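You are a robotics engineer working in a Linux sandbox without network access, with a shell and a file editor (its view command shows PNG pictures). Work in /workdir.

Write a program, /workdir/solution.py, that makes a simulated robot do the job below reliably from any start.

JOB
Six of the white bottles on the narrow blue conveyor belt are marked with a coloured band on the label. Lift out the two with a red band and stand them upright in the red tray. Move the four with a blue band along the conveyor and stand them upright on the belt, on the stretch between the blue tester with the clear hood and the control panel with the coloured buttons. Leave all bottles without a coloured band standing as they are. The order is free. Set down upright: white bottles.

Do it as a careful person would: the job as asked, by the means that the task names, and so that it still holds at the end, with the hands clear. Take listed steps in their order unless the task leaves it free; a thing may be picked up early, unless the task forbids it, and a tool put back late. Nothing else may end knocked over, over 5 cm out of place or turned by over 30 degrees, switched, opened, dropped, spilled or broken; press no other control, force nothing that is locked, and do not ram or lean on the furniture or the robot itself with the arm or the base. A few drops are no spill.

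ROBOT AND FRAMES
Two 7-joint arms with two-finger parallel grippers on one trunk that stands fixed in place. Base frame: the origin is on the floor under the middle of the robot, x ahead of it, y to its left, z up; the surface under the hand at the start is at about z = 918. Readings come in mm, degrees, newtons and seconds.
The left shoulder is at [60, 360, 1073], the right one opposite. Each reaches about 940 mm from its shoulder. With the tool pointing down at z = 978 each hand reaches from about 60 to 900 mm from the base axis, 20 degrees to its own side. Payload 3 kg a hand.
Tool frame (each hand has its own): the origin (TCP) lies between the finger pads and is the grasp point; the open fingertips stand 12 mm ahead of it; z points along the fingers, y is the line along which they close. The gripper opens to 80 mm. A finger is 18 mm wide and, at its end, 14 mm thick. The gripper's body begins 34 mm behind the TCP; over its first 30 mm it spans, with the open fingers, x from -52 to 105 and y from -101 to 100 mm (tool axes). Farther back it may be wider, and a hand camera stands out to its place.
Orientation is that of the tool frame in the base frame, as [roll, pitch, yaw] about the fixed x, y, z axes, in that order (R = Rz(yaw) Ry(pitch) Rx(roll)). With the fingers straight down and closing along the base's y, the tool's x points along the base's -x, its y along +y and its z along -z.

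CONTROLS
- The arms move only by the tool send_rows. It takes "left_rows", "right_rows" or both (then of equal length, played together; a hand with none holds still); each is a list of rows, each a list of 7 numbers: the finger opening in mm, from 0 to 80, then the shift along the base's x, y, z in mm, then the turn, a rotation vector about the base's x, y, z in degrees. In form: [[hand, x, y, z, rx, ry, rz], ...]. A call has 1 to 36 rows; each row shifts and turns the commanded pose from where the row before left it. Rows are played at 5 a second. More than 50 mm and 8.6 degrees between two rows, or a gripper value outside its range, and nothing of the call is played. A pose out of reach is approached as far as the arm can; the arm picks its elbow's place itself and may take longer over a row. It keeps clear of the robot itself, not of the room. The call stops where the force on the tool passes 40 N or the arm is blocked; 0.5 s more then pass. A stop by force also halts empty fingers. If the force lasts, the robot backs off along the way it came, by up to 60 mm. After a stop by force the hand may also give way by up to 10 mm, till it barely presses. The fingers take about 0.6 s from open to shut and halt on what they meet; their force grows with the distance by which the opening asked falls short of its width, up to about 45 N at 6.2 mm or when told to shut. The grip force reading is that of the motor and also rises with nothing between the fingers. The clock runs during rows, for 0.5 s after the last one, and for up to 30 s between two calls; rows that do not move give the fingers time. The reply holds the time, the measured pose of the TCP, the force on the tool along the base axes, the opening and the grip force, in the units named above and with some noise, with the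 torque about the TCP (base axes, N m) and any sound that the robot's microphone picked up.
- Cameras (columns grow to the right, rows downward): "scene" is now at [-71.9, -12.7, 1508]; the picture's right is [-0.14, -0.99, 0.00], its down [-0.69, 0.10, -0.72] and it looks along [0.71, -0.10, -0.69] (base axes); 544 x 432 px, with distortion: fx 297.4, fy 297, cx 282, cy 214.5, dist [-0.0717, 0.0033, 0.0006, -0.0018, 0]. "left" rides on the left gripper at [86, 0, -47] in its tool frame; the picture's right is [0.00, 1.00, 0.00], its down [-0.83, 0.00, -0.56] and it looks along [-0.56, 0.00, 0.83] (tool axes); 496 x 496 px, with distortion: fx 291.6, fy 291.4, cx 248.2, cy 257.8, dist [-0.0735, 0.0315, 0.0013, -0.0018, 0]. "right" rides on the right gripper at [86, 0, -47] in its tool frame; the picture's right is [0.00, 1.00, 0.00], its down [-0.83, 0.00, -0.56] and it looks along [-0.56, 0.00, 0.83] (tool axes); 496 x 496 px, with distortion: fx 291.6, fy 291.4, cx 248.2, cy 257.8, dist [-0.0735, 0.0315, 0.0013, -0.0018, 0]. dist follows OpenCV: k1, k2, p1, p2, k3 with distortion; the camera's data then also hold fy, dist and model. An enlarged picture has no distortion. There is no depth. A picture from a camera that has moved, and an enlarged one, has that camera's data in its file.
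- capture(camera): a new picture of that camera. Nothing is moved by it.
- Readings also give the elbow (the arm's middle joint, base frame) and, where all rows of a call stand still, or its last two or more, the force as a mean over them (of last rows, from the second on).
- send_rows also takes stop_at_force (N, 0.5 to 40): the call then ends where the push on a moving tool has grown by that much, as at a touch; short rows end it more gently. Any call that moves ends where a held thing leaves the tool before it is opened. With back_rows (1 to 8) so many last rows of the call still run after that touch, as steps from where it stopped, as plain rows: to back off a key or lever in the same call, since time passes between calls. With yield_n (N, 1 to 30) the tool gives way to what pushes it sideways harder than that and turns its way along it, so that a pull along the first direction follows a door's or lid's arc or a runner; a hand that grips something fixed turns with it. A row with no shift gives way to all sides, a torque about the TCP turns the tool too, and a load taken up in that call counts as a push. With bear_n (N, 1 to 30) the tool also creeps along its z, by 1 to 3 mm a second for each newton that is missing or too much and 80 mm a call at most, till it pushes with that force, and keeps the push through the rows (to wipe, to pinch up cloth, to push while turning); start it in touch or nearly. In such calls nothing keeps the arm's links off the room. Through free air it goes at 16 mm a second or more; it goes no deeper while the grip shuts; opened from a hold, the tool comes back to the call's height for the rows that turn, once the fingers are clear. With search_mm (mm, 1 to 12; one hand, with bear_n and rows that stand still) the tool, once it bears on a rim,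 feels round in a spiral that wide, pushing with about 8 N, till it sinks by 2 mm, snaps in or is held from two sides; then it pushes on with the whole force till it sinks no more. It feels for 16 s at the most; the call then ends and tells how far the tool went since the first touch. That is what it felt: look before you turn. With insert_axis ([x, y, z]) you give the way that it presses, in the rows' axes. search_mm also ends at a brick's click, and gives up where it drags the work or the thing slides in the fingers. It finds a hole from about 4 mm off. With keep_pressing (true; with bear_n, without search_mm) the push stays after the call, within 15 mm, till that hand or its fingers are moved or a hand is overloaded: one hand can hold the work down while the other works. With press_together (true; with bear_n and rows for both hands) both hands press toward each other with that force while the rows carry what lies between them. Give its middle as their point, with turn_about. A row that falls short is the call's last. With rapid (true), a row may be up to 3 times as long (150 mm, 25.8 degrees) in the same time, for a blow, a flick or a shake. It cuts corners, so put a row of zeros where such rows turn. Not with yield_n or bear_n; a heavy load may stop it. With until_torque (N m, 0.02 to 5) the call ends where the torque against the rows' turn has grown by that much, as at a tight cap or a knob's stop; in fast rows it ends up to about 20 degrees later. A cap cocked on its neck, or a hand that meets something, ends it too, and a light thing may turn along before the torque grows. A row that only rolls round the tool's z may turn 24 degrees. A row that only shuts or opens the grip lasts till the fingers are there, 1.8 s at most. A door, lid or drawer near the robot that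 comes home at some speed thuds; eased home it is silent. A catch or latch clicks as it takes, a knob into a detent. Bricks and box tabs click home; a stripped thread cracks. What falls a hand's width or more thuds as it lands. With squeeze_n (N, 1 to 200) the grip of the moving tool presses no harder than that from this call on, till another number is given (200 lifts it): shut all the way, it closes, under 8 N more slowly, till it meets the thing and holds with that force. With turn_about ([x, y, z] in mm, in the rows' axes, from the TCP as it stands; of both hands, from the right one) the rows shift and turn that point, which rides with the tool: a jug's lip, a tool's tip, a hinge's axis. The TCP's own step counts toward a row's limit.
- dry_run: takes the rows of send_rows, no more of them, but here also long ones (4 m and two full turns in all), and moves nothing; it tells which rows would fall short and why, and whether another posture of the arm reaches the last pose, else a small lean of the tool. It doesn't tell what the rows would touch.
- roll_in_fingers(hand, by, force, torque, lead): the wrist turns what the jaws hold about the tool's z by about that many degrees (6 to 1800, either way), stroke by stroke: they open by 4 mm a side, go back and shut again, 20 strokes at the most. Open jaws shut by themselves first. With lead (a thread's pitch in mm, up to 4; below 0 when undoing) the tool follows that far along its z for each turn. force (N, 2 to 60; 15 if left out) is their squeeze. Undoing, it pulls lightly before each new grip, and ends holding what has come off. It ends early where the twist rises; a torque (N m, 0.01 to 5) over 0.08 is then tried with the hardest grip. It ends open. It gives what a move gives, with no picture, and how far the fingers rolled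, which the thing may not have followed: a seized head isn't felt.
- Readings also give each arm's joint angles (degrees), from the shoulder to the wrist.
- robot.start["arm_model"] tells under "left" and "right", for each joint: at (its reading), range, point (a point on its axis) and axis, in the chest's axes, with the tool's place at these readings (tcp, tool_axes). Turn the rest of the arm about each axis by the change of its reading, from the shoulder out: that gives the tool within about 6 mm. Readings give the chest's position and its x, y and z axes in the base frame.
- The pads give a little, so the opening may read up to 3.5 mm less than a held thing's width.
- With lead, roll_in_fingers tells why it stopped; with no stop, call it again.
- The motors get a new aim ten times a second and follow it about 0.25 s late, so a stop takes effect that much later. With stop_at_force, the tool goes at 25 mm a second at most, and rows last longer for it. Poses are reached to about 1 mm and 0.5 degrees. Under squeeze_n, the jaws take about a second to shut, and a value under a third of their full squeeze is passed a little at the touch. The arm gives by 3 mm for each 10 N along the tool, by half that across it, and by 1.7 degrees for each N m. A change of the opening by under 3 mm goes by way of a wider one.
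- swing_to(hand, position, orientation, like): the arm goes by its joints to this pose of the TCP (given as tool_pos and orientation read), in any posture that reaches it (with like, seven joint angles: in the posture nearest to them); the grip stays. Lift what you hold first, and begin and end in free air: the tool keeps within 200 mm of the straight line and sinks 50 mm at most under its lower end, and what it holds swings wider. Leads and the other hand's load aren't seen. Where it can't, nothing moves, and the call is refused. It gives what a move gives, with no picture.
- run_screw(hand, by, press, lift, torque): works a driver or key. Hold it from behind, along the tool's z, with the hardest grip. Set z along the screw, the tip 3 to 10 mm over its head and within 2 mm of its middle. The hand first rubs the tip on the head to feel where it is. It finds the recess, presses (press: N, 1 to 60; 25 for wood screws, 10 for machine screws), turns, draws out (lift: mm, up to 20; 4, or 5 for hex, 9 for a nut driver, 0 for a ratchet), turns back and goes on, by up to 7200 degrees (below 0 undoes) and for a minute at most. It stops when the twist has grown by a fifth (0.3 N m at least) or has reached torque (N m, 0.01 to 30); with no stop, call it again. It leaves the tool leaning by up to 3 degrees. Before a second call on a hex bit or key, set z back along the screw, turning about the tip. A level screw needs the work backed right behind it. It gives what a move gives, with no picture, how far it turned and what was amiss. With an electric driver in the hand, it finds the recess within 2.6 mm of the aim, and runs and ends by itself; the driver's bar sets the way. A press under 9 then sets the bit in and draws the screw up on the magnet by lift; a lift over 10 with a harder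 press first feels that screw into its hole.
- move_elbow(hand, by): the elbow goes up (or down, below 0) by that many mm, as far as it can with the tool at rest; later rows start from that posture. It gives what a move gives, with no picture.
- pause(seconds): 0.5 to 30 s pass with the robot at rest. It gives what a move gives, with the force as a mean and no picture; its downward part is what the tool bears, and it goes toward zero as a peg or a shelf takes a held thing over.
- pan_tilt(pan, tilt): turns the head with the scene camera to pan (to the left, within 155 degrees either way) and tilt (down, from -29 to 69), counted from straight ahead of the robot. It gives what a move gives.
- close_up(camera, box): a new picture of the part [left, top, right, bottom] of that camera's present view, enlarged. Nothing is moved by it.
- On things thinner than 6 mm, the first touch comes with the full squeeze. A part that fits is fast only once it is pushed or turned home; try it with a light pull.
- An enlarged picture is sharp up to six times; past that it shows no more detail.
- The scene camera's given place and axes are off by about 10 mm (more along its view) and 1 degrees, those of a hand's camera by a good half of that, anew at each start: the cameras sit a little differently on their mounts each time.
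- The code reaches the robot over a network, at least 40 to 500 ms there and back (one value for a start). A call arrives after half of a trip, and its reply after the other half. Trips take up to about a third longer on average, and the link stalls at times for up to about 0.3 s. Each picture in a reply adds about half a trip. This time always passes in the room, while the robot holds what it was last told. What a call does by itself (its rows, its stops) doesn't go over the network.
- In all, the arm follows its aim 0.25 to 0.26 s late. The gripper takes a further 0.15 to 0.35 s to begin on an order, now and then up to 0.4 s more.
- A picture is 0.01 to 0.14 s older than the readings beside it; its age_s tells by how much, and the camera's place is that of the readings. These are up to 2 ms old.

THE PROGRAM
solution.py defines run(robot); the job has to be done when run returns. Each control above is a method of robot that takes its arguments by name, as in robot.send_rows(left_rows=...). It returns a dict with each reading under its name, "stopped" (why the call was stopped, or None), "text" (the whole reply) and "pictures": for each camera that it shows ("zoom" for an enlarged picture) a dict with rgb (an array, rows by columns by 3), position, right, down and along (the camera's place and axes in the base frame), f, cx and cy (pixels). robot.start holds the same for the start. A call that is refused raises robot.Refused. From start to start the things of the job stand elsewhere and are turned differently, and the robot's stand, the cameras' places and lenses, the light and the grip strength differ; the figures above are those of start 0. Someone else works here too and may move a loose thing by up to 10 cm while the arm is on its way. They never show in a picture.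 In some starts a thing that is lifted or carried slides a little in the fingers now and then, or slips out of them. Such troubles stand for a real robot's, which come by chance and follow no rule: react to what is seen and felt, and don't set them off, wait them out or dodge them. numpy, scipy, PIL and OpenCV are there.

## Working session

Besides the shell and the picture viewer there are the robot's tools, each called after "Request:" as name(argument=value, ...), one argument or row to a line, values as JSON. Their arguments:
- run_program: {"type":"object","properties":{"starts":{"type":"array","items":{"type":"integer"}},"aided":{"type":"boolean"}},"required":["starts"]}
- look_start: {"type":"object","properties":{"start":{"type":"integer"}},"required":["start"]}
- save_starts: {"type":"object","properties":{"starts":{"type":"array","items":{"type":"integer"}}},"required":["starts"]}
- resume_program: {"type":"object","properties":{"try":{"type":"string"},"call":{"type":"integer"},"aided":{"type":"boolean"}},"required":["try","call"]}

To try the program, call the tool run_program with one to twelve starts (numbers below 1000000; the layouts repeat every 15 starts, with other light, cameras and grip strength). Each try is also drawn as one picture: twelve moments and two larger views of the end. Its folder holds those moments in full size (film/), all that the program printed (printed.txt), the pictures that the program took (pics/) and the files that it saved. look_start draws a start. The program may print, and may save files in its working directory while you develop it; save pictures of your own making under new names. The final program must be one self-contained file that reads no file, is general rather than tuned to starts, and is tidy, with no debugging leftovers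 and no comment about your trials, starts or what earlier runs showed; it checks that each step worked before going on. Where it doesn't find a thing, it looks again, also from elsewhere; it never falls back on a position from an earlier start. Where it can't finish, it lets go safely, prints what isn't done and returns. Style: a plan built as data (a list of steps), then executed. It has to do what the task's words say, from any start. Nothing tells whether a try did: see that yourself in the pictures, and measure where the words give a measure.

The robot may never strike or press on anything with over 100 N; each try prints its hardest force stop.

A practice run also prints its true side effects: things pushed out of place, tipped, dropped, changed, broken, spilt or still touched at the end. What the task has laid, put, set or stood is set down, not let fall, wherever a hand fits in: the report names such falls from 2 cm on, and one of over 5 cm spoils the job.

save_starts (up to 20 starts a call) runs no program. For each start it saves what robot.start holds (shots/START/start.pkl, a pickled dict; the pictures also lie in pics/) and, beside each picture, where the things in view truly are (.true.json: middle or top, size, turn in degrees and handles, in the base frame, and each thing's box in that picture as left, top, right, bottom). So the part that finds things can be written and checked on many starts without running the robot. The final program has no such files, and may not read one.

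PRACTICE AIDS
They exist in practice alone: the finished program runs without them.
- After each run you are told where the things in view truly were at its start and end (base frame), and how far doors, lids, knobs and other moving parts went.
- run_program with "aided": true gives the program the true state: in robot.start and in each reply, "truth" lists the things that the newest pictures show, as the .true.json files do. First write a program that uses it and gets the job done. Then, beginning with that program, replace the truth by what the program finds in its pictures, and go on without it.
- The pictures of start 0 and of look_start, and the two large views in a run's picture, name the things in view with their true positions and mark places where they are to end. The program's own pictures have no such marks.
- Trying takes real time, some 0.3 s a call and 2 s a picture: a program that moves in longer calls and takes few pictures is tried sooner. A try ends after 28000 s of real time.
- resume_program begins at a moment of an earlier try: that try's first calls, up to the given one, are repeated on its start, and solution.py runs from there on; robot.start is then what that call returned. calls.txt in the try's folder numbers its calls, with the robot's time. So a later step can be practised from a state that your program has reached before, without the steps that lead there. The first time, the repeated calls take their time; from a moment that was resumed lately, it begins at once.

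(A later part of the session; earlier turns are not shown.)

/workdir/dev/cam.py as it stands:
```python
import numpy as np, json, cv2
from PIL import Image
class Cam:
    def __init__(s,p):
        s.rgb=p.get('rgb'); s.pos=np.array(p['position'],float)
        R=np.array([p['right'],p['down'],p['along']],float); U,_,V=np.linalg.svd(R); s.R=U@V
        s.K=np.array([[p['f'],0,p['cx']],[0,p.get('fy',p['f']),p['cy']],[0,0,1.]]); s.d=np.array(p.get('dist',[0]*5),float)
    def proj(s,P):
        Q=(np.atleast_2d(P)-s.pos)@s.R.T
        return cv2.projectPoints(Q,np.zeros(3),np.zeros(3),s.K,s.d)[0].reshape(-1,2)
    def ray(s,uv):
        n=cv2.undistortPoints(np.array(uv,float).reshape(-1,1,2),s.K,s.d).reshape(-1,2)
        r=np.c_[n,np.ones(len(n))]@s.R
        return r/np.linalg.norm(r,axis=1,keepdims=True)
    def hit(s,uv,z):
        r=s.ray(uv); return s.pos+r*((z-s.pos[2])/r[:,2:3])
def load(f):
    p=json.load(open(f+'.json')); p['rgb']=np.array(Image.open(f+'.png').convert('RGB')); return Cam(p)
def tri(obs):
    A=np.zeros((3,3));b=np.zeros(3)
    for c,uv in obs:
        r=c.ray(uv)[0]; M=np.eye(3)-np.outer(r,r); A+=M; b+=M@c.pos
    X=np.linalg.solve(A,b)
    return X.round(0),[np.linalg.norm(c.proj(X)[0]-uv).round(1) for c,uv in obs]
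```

View /workdir/dev/a.png

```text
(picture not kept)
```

View /workdir/dev/b.png

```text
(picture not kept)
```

```bash
cd /workdir; ls . dev runs; cat > dev/vis0.py <<'EOF'
import numpy as np, cv2
from scipy import ndimage as ndi
from scipy.spatial.transform import Rotation as Rot
from scipy.optimize import least_squares
from cam import Cam
CAP_R=14.; CAP_Z=1008.5
def goldmap(rgb):
    L=np.log(cv2.GaussianBlur(rgb.astype(np.float32),(0,0),0.7)+12)
    L-=np.median(L.reshape(-1,3)-L.mean(2).reshape(-1,1),0)
    g=np.minimum(L[...,0],L[...,1])-L[...,2]
    g-=np.maximum(np.abs(L[...,0]-L[...,1])-0.15,0)
    return g
def samp(img,uv):
    uv=np.asarray(uv,np.float32)
    return ndi.map_coordinates(img,[uv[...,1],uv[...,0]],order=1,mode='nearest')
A=np.linspace(0,2*np.pi,48,endpoint=False)
def outline(c,p):
    ring=np.c_[np.cos(A),np.sin(A),0*A]
    P=np.vstack([p+ring*14+[0,0,-7.5],p+ring*14+[0,0,5.5],p+ring*12.5+[0,0,7.3]])
    uv=c.proj(P); h=cv2.convexHull(uv.astype(np.float32)).reshape(-1,2).astype(float)
    h=np.vstack([h,h[:1]]); s=np.r_[0,np.cumsum(np.linalg.norm(np.diff(h,axis=0),axis=1))]
    t=np.linspace(0,s[-1],40,endpoint=False)
    q=np.c_[np.interp(t,s,h[:,0]),np.interp(t,s,h[:,1])]
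    d=np.roll(q,-1,0)-np.roll(q,1,0); n=np.c_[d[:,1],-d[:,0]]; n/=np.linalg.norm(n,axis=1,keepdims=True)
    n*=np.sign(((q-q.mean(0))*n).sum())
    return q,n
def fit(c,g,p):
    for span in (5,3,2.5):
        q,n=outline(c,p); px=c.K[0,0]/((p-c.pos)@c.R[2])
        t=np.arange(-span*px,span*px+.01,0.25*max(1,px/2))
        prof=samp(np.clip(g,0.0,0.2),q[:,None]+n[:,None]*t[None,:,None])
        d=-ndi.gaussian_filter1d(prof,2,axis=1,order=1,mode='nearest')
        k=d.argmax(1); w=d.max(1); e=t[k]; w=np.clip(w/np.median(w),0,1)**2*(k>0)*(k<len(t)-1)
        M=np.c_[n,np.ones(len(n))]; ww=w.copy()
        for it in range(5):
            x=np.linalg.lstsq(np.vstack([M*np.sqrt(ww)[:,None],[0,0,1.5]]),np.r_[e*np.sqrt(ww),0],rcond=None)[0]
            r=e-M@x; ww=w/(1+(r/(0.6*max(px,1)))**2)
        uv=c.proj(p)[0]+x[:2]; p=c.hit(uv,p[2])[0]
    return p,uv,x[2]/px,ww.sum()/len(ww)
def bottles(X0,Y0,loose):
    B=[(X0,Y0+598),(X0+2,Y0+552),(X0,Y0+508),(X0,Y0+463),(X0+2,Y0+417),(X0+2,Y0+642)]+list(loose)
    return np.array([[x,y,CAP_Z] for x,y in B])
def corrected(c,m):
    import copy; d=copy.copy(c); d.pos=c.pos+m[3:]@c.R; d.R=Rot.from_rotvec(np.radians(m[:3])).as_matrix()@c.R; return d
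EOF
cat > dev/cal1.py <<'EOF'
import sys,glob; sys.path.insert(0,'dev')
from cam import *; from vis0 import *
P='runs/004_start0/pics/'
names=['005','008','010','013','015','018','034','037']
B=bottles(720,-330,[(720,43),(723,-27),(714,-106)])
cams={n:load(P+n+'_right') for n in names}
m=np.zeros(6)
for it in range(3):
    obs=[]
    for n,c0 in cams.items():
        c=corrected(c0,m); g=goldmap(c.rgb)
        for b in B:
            uv=c.proj(b)[0]
            if not (25<uv[0]<470 and 25<uv[1]<(345 if not 160<uv[0]<345 else 470)) or np.linalg.norm(b-c.pos)>380: continue
            p,uv,s,q=fit(c,g,b.copy())
            if q>0.45: obs.append((n,b,uv,s,q))
    f=lambda m:np.concatenate([corrected(cams[n],m).proj(b)[0]-uv for n,b,uv,s,q in obs])
    r=least_squares(f,m,loss='soft_l1',f_scale=0.5); m=r.x
    print(m.round(2),len(obs),np.sqrt(np.mean(r.fun**2)))
for o,e in zip(obs,r.fun.reshape(-1,2)): print(o[0],o[1],round(o[3],2),round(o[4],2),e.round(2))
np.save('dev/m004.npy',m)
EOF
python3 dev/cal1.py
```

```text
.:
dev
pics
runs
shots
solution.py
start0

dev:
a.png
b.png
cam.py
g1.py
m0.png
m1.png
m2.png
m3.png
mont.py
tri1.py

runs:
002_start1
003_start0
004_start0
[ 0.43  0.22 -0.23 -2.42  0.4  -9.17] 28 0.7051205285007874
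[ 0.39  0.17 -0.23 -2.74  0.63 -9.25] 27 0.4230477019324119
[ 0.4   0.18 -0.23 -2.72  0.63 -9.24] 27 0.42457962473243216
005 [ 722.    87.  1008.5] 0.32 0.76 [0.01 0.4 ]
005 [ 720.    43.  1008.5] 0.36 0.78 [0.23 0.11]
005 [ 723.   -27.  1008.5] 0.16 0.72 [0.44 0.3 ]
005 [ 714.  -106.  1008.5] 0.23 0.64 [0.26 0.14]
008 [ 722.    87.  1008.5] 0.42 0.54 [-0.8 -0. ]
008 [ 720.    43.  1008.5] 0.21 0.7 [-0.76  0.17]
008 [ 723.   -27.  1008.5] 0.31 0.84 [-0.57 -0.02]
008 [ 714.  -106.  1008.5] 0.28 0.69 [-0.45 -0.15]
010 [ 720.   133.  1008.5] 0.17 0.46 [-0.31 -0.08]
010 [ 722.    87.  1008.5] 0.41 0.49 [-0.68 -0.43]
010 [ 720.    43.  1008.5] 0.58 0.61 [-0.44 -0.8 ]
010 [ 723.   -27.  1008.5] 0.18 0.75 [-0.19 -0.05]
010 [ 714.  -106.  1008.5] -0.01 0.57 [-1.27  0.82]
013 [ 720.    43.  1008.5] 0.35 0.81 [-0.54  0.11]
013 [ 723.   -27.  1008.5] 0.27 0.79 [-0.27  0.02]
013 [ 714.  -106.  1008.5] 0.3 0.65 [0.12 0.11]
015 [ 720.   133.  1008.5] 0.3 0.84 [-0.14 -0.56]
015 [ 722.    87.  1008.5] 0.25 0.82 [0.52 0.04]
015 [ 720.    43.  1008.5] 0.26 0.73 [ 0.19 -0.31]
015 [ 723.   -27.  1008.5] 0.23 0.77 [ 0.41 -0.23]
015 [ 714.  -106.  1008.5] 0.28 0.65 [ 0.63 -0.36]
018 [ 722.    87.  1008.5] 0.1 0.69 [0.06 0.13]
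018 [ 720.    43.  1008.5] -0.12 0.65 [0.49 0.15]
018 [ 723.   -27.  1008.5] -0.03 0.64 [0.7  0.22]
018 [ 714.  -106.  1008.5] -0.07 0.54 [ 0.58 -0.05]
034 [ 723.   -27.  1008.5] -0.19 0.63 [0.03 0.19]
034 [ 714.  -106.  1008.5] -0.03 0.64 [ 0.58 -0.04]
```

```bash
cd /workdir; cat > dev/tri2.py <<'EOF'
import sys; sys.path.insert(0,'dev')
from cam import *; from vis0 import *
P='runs/004_start0/pics/'; m=np.load('dev/m004.npy')
N=['005','008','010','013','015','018','020','023','026','029','031','034']
C=[corrected(load(P+n+'_right'),m) for n in N]
def a(x,y):
    k=int(x//496)+4*int(y//496); return C[k],np.array([x%496,y%496],float)
def T(name,*pts):
    X,e=tri([a(*p) for p in pts]); print(f'{name:32s}',X-[720,-330,0],np.array(e))
T('button',(229,289),(591,242),(1060,114),(1709,302),(246,840),(1443,760))
T('hood top front right',(224,384),(1700,435),(272,958),(672,946),(1663,1448))
T('hood top front left',(311,384),(1832,437),(368,930),(772,946),(1764,1449))
T('handle right',(235,363),(549,350),(1717,400),(262,929),(680,931),(1670,1438))
T('handle left',(302,363),(1042,298),(1819,401),(337,902),(759,931),(1759,1438))
T('beaker top',(402,322),(737,368),(1140,359),(1943,341))
T('base front right top',(207,268),(583,190),(1088,58),(1681,272),(211,824))
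T('base front left top',(326,267),(712,284),(1155,248),(1839,273),(315,759))
T('gate knob top',(1100,779),(1742,854),(127,1174),(873,1320),(1159,1379))
T('gate post top',(1154,723),(1763,776),(185,1160),(872,1250),(1190,1294))
T('gate blade end',(1089,726),(116,1101),(1143,1308))
T('panel corner back',(1108,628),(1662,741),(284,1061),(786,1243),(1087,1290))
T('panel corner front',(636,1199),(992,1225)) 
T('dial',(1012,566),(1584,755),(733,1268))
T('start',(1496,696),(666,1240))
T('lamp base front left',(1333,758),(268,1278),(1414,1272),(160,286))
T('lamp base front right',(1194,758),(163,1205),(1247,1298),(25,285))
T('lamp knob',(1218,784),(1871,785),(168,1250),(1283,1312),(53,307))
T('lamp top left',(1337,933),(162,443),(127,1428))
# bottle profile from the side view
c=corrected(load(P+'035_zoom'),m)
b=np.array([723,-27.])
for name,uv in dict(base=(392,297),label0=(392,316),band0=(394,371),band1=(394,421),label1=(398,532),neck=(402,590)).items():
    r=c.ray(np.array(uv)/1.2)[0]; d=b-c.pos[:2]; t=(np.linalg.norm(d)-17.5)/np.linalg.norm(r[:2]); print(name,(c.pos+r*t)[2]-920)
# belt edges
for p in [(1200,646),(1200,689),(1200,610),(1300,710),(1600,162),(1600,218),(1600,122),(1600,243)]:
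    c,uv=a(*p); print(p,c.hit(uv,920).round(1)-[720,-330,0])
EOF
python3 dev/tri2.py; python3 - <<'EOF'
from PIL import Image
im=Image.open('/workdir/runs/004_start0/pics/034_right.png').crop((130,190,370,400)).resize((1200,1050),Image.LANCZOS); im.save('/workdir/dev/a.png')
EOF
```

```text
button                           [104. 197. 976.] [0.9 0.2 2.7 1.  0.2 0.9]
hood top front right             [ 143.  196. 1095.] [0.7 1.  1.9 1.4 0.4]
hood top front left              [ 139.  302. 1097.] [0.7 2.6 5.9 2.  3.2]
handle right                     [ 113.  209. 1081.] [0.2 2.5 0.9 0.9 0.4 0.9]
handle left                      [ 113.  291. 1081.] [1.5 3.1 1.3 3.2 2.  7.1]
beaker top                       [ 127.  441. 1014.] [1.5 1.8 1.3 1.1]
base front right top             [ 76. 165. 955.] [2.5 3.9 1.4 2.3 2.9]
base front left top              [ 70. 329. 967.] [2.3 2.7 9.4 3.5 7.6]
gate knob top                    [  57. -222. 1043.] [1.6 1.1 1.8 2.6 1.4]
gate post top                    [  61. -184.  950.] [1.2 2.6 5.7 2.5 4.3]
gate blade end                   [  61. -265.  954.] [2.1 6.  2. ]
panel corner back                [ -72. -192.  975.] [0.5 1.4 1.5 2.5 1.7]
panel corner front               [-211. -132. 1003.] [ 51.3 165.9]
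dial                             [-126. -242.  992.] [1.5 0.6 1. ]
start                            [-215. -247.  968.] [0. 0.]
lamp base front left             [148.  70. 926.] [1.4 7.6 7.1 5.3]
lamp base front right            [ 143. -148.  933.] [3.  2.6 1.  1.3]
lamp knob                        [ 180. -108.  953.] [1.5 0.7 2.2 0.8 0.5]
lamp top left                    [ 429.   66. 1103.] [18.5  6.1 15. ]
base 2.2757567393285854
label0 8.217101992295625
band0 24.760122352784038
band1 38.94412024392727
label1 67.95118718565948
neck 81.87291945654431
(1200, 646) [[ -28.3 -118.7  920. ]]
(1200, 689) [[  28.5 -124.5  920. ]]
(1200, 610) [[ -67.7 -114.8  920. ]]
(1300, 710) [[ 62.2   6.5 920. ]]
(1600, 162) [[-30.7  91.9 920. ]]
(1600, 218) [[ 30.7  75.6 920. ]]
(1600, 122) [[-67.5 101.4 920. ]]
(1600, 243) [[ 63.   66.8 920. ]]
```

View /workdir/dev/a.png

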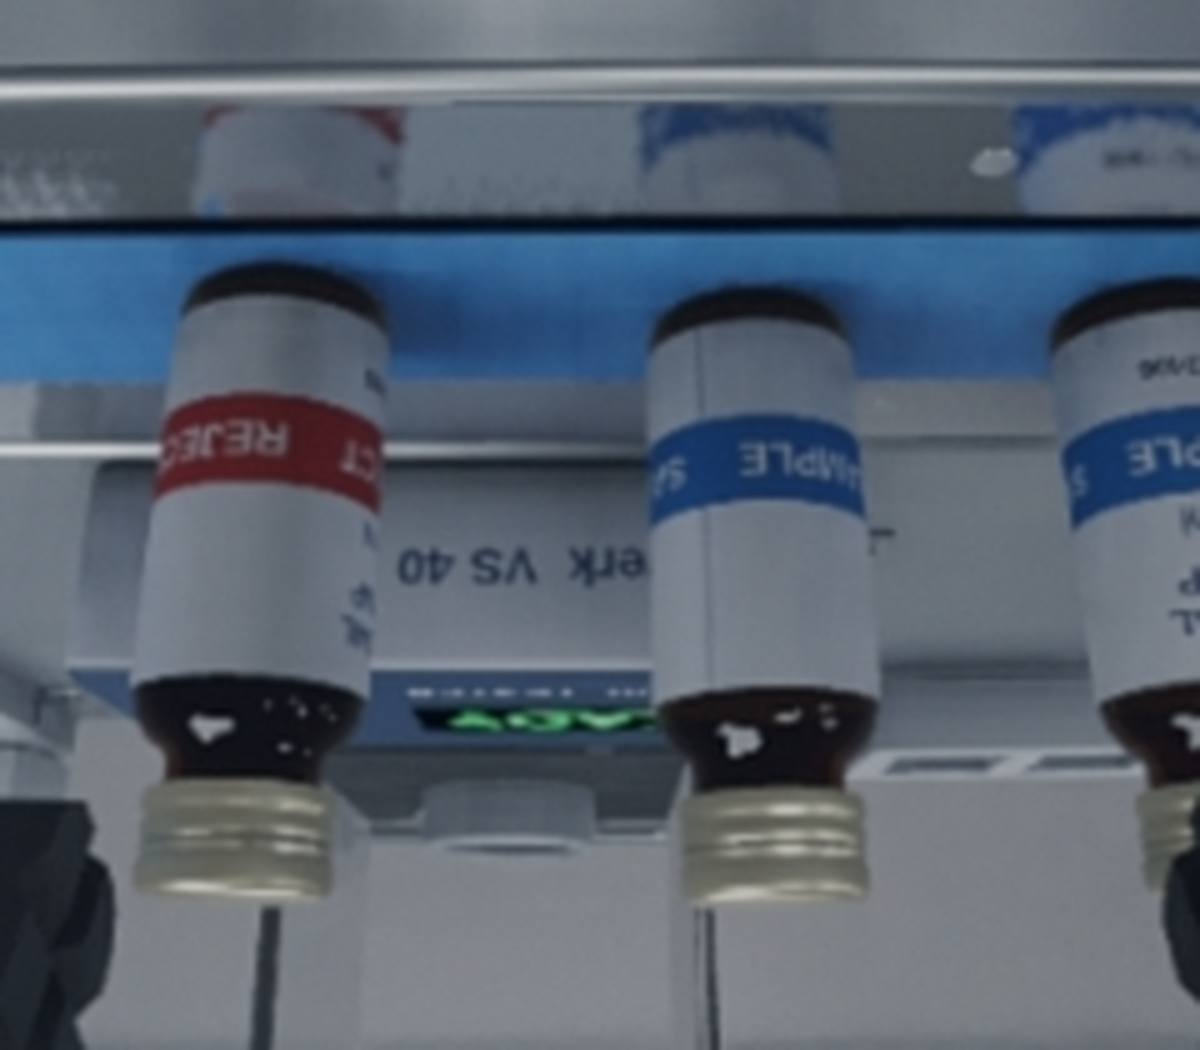

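Request:
save_starts(
  starts=[15,16,17,18,19,20,21,22,23,24,25,26,27,28,29,30,31,32,33,34],
)

```text
shots/15: start.pkl, pics/000_scene.true.json, pics/000_right.true.json, pics/000_left.true.json
shots/16: start.pkl, pics/000_scene.true.json, pics/000_right.true.json, pics/000_left.true.json
shots/17: start.pkl, pics/000_scene.true.json, pics/000_right.true.json, pics/000_left.true.json
shots/18: start.pkl, pics/000_scene.true.json, pics/000_right.true.json, pics/000_left.true.json
shots/19: start.pkl, pics/000_scene.true.json, pics/000_right.true.json, pics/000_left.true.json
shots/20: start.pkl, pics/000_scene.true.json, pics/000_right.true.json, pics/000_left.true.json
shots/21: start.pkl, pics/000_scene.true.json, pics/000_right.true.json, pics/000_left.true.json
shots/22: start.pkl, pics/000_scene.true.json, pics/000_right.true.json, pics/000_left.true.json
shots/23: start.pkl, pics/000_scene.true.json, pics/000_right.true.json, pics/000_left.true.json
shots/24: start.pkl, pics/000_scene.true.json, pics/000_right.true.json, pics/000_left.true.json
shots/25: start.pkl, pics/000_scene.true.json, pics/000_right.true.json, pics/000_left.true.json
shots/26: start.pkl, pics/000_scene.true.json, pics/000_right.true.json, pics/000_left.true.json
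shots/27: start.pkl, pics/000_scene.true.json, pics/000_right.true.json, pics/000_left.true.json
shots/28: start.pkl, pics/000_scene.true.json, pics/000_right.true.json, pics/000_left.true.json
shots/29: start.pkl, pics/000_scene.true.json, pics/000_right.true.json, pics/000_left.true.json
shots/30: start.pkl, pics/000_scene.true.json, pics/000_right.true.json, pics/000_left.true.json
shots/31: start.pkl, pics/000_scene.true.json, pics/000_right.true.json, pics/000_left.true.json
shots/32: start.pkl, pics/000_scene.true.json, pics/000_right.true.json, pics/000_left.true.json
shots/33: start.pkl, pics/000_scene.true.json, pics/000_right.true.json, pics/000_left.true.json
shots/34: start.pkl, pics/000_scene.true.json, pics/000_right.true.json, pics/000_left.true.json
```

```bash
cd /workdir; cat > dev/g2.py <<'EOF'
import pickle, numpy as np, cv2, json
from PIL import Image
import sys; sys.path.insert(0,'dev')
from cam import Cam
tiles=[]
for i in range(35):
    s=pickle.load(open(f'shots/{i}/start.pkl','rb'))
    for c in ('left','right'):
        im=s['pictures'][c]['rgb']; f=cv2.GaussianBlur(im.astype(np.float32),(0,0),0.8)+12; L=np.log(f)
        lum=f[...,1]-12; g=np.minimum(L[...,0],L[...,1])-L[...,2]; rb=L[...,0]-L[...,2]; gb=L[...,1]-L[...,2]
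        o=[]
        for a in range(60,255,30):
            m=(lum>=a)&(lum<a+30)&(np.abs(rb)<0.4)
            o.append('%5.2f/%5.2f'%(np.median(rb[m]),np.median(gb[m])) if m.sum()>300 else '     -     ')
        cap=[t for t in json.load(open(f'shots/{i}/pics/000_{c}.true.json'))['things'] if t['name']=='gold cap']
        v=[]
        for t in cap:
            l,tp,r,b=t['box']; x,y=(l+r)//2,(tp+b)//2; v.append([np.median(q[y-6:y+7,x-6:x+7]) for q in (lum,rb,gb)])
        if c=='left' or i<0: print(i,c[0],' '.join(o),'cap',np.median(v,0).round(2) if v else '', s['pictures'][c]['f'])
    if i>=15: tiles.append(cv2.resize(s['pictures']['left']['rgb'],(372,372),interpolation=cv2.INTER_AREA))
Image.fromarray(np.vstack([np.hstack(tiles[k:k+5]) for k in range(0,20,5)])).save('dev/a.png')
EOF
python3 dev/g2.py
```

```text
0 l -0.30/-0.15 -0.21/-0.11 -0.14/-0.07 -0.09/-0.05 -0.06/-0.03 -0.02/-0.01      -      cap [1.4061e+02 8.0000e-02 9.0000e-02] 291.6Traceback (most recent call last):
  File "/workdir/dev/g2.py", line 18, in <module>
    l,tp,r,b=t['box']; x,y=(l+r)//2,(tp+b)//2; v.append([np.median(q[y-6:y+7,x-6:x+7]) for q in (lum,rb,gb)])
             ~^^^^^^^
KeyError: 'box'
```

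View /workdir/dev/a.png

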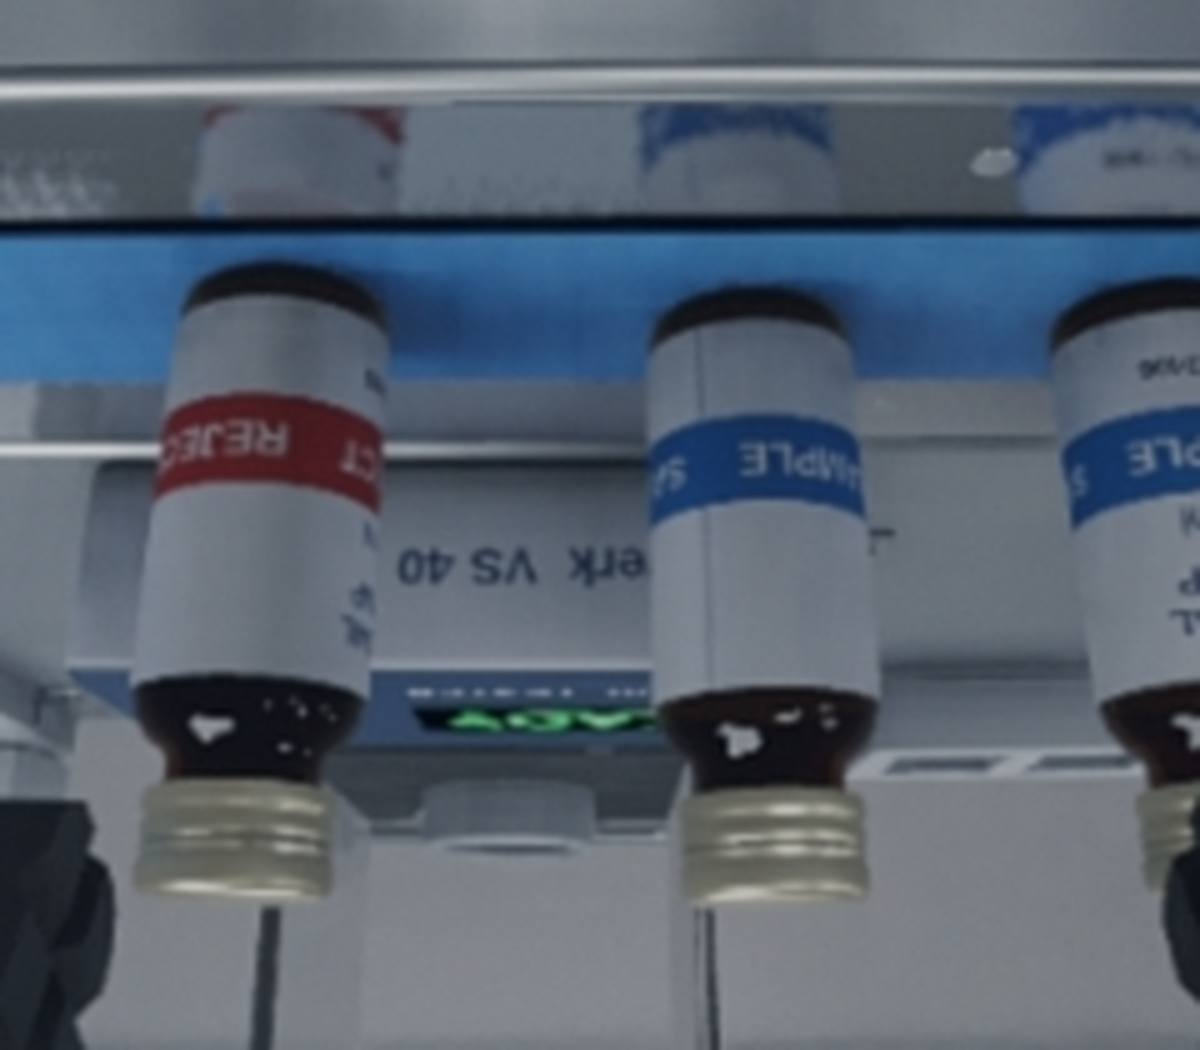

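```bash
cd /workdir; sed -i "s/if t\['name'\]=='gold cap'\]/if t['name']=='gold cap' and 'box' in t]/" dev/g2.py; sed -i '1i import numpy; numpy.set_printoptions(suppress=True)' dev/g2.py; python3 dev/g2.py
```

```text
0 l -0.30/-0.15 -0.21/-0.11 -0.14/-0.07 -0.09/-0.05 -0.06/-0.03 -0.02/-0.01      -      cap [140.61   0.08   0.09] 291.6
1 l -0.29/-0.15 -0.25/-0.12 -0.19/-0.10 -0.15/-0.08 -0.11/-0.05 -0.06/-0.03      -      cap [129.44   0.03   0.06] 291.6
2 l -0.26/-0.13 -0.18/-0.10 -0.10/-0.06 -0.06/-0.04 -0.04/-0.02 -0.01/-0.00      -      cap [149.67   0.12   0.1 ] 291.6
3 l -0.29/-0.17 -0.30/-0.17 -0.26/-0.14 -0.20/-0.12 -0.16/-0.09 -0.10/-0.05 -0.03/-0.00 cap [164.69  -0.     0.02] 291.6
4 l -0.36/-0.18 -0.26/-0.13 -0.20/-0.10 -0.16/-0.08 -0.09/-0.04 -0.06/-0.03      -      cap [115.62   0.     0.05] 291.6
5 l -0.33/-0.17 -0.26/-0.14 -0.18/-0.10 -0.14/-0.08 -0.11/-0.06 -0.08/-0.04 -0.03/-0.01 cap [147.56   0.06   0.07] 291.6
6 l -0.30/-0.16 -0.20/-0.10 -0.13/-0.07 -0.09/-0.06 -0.06/-0.03 -0.03/-0.02      -      cap [146.77   0.08   0.07] 291.6
7 l -0.20/-0.10 -0.19/-0.10 -0.12/-0.05 -0.08/-0.04 -0.04/-0.02 -0.00/-0.00  0.02/ 0.01 cap [157.45   0.13   0.11] 291.6
8 l -0.30/-0.15 -0.22/-0.11 -0.15/-0.07 -0.10/-0.05 -0.06/-0.03 -0.01/-0.01      -      cap [137.71   0.08   0.08] 291.6
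9 l -0.26/-0.14 -0.22/-0.12 -0.15/-0.08 -0.12/-0.06 -0.08/-0.04 -0.05/-0.03 -0.00/-0.00 cap [161.45   0.12   0.1 ] 291.6
10 l -0.34/-0.17 -0.25/-0.12 -0.22/-0.10 -0.17/-0.08 -0.13/-0.06 -0.09/-0.04 -0.07/-0.03 cap [126.76   0.02   0.06] 291.6
11 l -0.25/-0.13 -0.19/-0.10 -0.11/-0.05 -0.07/-0.03 -0.03/-0.01  0.02/ 0.01      -      cap [152.63   0.12   0.1 ] 291.6
12 l -0.19/-0.10 -0.10/-0.06 -0.05/-0.03 -0.03/-0.02 -0.01/-0.01  0.00/-0.00      -      cap [107.15   0.15   0.12] 291.6
13 l -0.25/-0.12 -0.25/-0.12 -0.15/-0.07 -0.10/-0.04 -0.05/-0.02 -0.01/-0.01  0.00/ 0.00 cap [166.75   0.13   0.11] 291.6
14 l -0.24/-0.17 -0.31/-0.17 -0.29/-0.14 -0.23/-0.11 -0.19/-0.09 -0.13/-0.06 -0.00/-0.00 cap [161.28  -0.02   0.03] 291.6
15 l -0.21/-0.09 -0.14/-0.07 -0.04/-0.02 -0.00/ 0.00  0.04/ 0.02  0.06/ 0.03      -      cap [144.38   0.18   0.14] 291.6
16 l -0.24/-0.14 -0.32/-0.17 -0.23/-0.13 -0.15/-0.08 -0.11/-0.06 -0.08/-0.04 -0.01/-0.00 cap [174.2    0.07   0.07] 291.6
17 l -0.36/-0.17 -0.31/-0.15 -0.21/-0.09 -0.17/-0.08 -0.12/-0.06 -0.07/-0.03 -0.06/-0.02 cap [152.89   0.03   0.06] 291.6
18 l -0.33/-0.18 -0.28/-0.16 -0.17/-0.10 -0.14/-0.08 -0.10/-0.07 -0.04/-0.03      -      cap [154.64   0.06   0.06] 291.6
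19 l -0.35/-0.17 -0.27/-0.13 -0.20/-0.09 -0.16/-0.07 -0.10/-0.04 -0.02/-0.01      -      cap [nan nan nan] 291.6
20 l -0.27/-0.12 -0.17/-0.07 -0.11/-0.04 -0.07/-0.03 -0.04/-0.01 -0.03/-0.01      -      cap [126.86   0.11   0.12] 291.6
21 l -0.30/-0.13 -0.27/-0.12 -0.15/-0.06 -0.11/-0.04 -0.08/-0.03 -0.06/-0.02 -0.05/-0.02 cap [174.53   0.07   0.08] 291.6
22 l -0.23/-0.12 -0.28/-0.14 -0.19/-0.10 -0.15/-0.07 -0.12/-0.06 -0.08/-0.04 -0.00/-0.00 cap [164.25   0.07   0.08] 291.6
23 l -0.34/-0.19 -0.32/-0.18 -0.22/-0.13 -0.17/-0.10 -0.12/-0.07 -0.07/-0.04 -0.03/-0.01 cap [165.89   0.04   0.05] 291.6
24 l -0.24/-0.12 -0.19/-0.09 -0.15/-0.07 -0.11/-0.05 -0.06/-0.02 -0.05/-0.02      -      cap [118.31   0.06   0.07] 291.6
25 l -0.25/-0.13 -0.17/-0.10 -0.13/-0.07 -0.10/-0.05 -0.06/-0.03 -0.02/-0.01 -0.00/-0.00 cap [136.21   0.11   0.09] 291.6
26 l -0.24/-0.12 -0.16/-0.08 -0.13/-0.06 -0.08/-0.04 -0.04/-0.02 -0.02/-0.01      -      cap [122.89   0.11   0.11] 291.6
27 l -0.27/-0.13 -0.29/-0.13 -0.21/-0.09 -0.17/-0.07 -0.14/-0.06 -0.11/-0.04 -0.04/-0.00 cap [170.43   0.04   0.07] 291.6
28 l -0.33/-0.18 -0.23/-0.13 -0.15/-0.08 -0.10/-0.06 -0.03/-0.01 -0.00/-0.00      -      cap [140.39   0.06   0.06] 291.6
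29 l -0.30/-0.15 -0.26/-0.13 -0.20/-0.09 -0.16/-0.07 -0.12/-0.06 -0.07/-0.03 -0.05/-0.02 cap [145.65   0.04   0.07] 291.6
30 l -0.33/-0.17 -0.27/-0.15 -0.18/-0.09 -0.12/-0.07 -0.09/-0.05 -0.03/-0.01  0.01/ 0.00 cap [162.58   0.05   0.06] 291.6
31 l -0.33/-0.18 -0.24/-0.13 -0.18/-0.09 -0.13/-0.08 -0.08/-0.04 -0.02/-0.01  0.00/ 0.00 cap [124.13   0.04   0.06] 291.6
32 l -0.31/-0.15 -0.25/-0.12 -0.18/-0.09 -0.14/-0.07 -0.08/-0.04 -0.05/-0.02      -      cap [126.04   0.01   0.05] 291.6
33 l -0.28/-0.15 -0.21/-0.12 -0.13/-0.08 -0.10/-0.06 -0.06/-0.04 -0.02/-0.02      -      cap [nan nan nan] 291.6
34 l -0.27/-0.14 -0.15/-0.08 -0.09/-0.05 -0.06/-0.03 -0.04/-0.02      -           -      cap [113.5    0.09   0.09] 291.6
numpy/_core/fromnumeric.py:3860: RuntimeWarning: Mean of empty slice.
  return _methods._mean(a, axis=axis, dtype=dtype,
numpy/_core/_methods.py:144: RuntimeWarning: invalid value encountered in divide
  ret = ret.dtype.type(ret / rcount)
```

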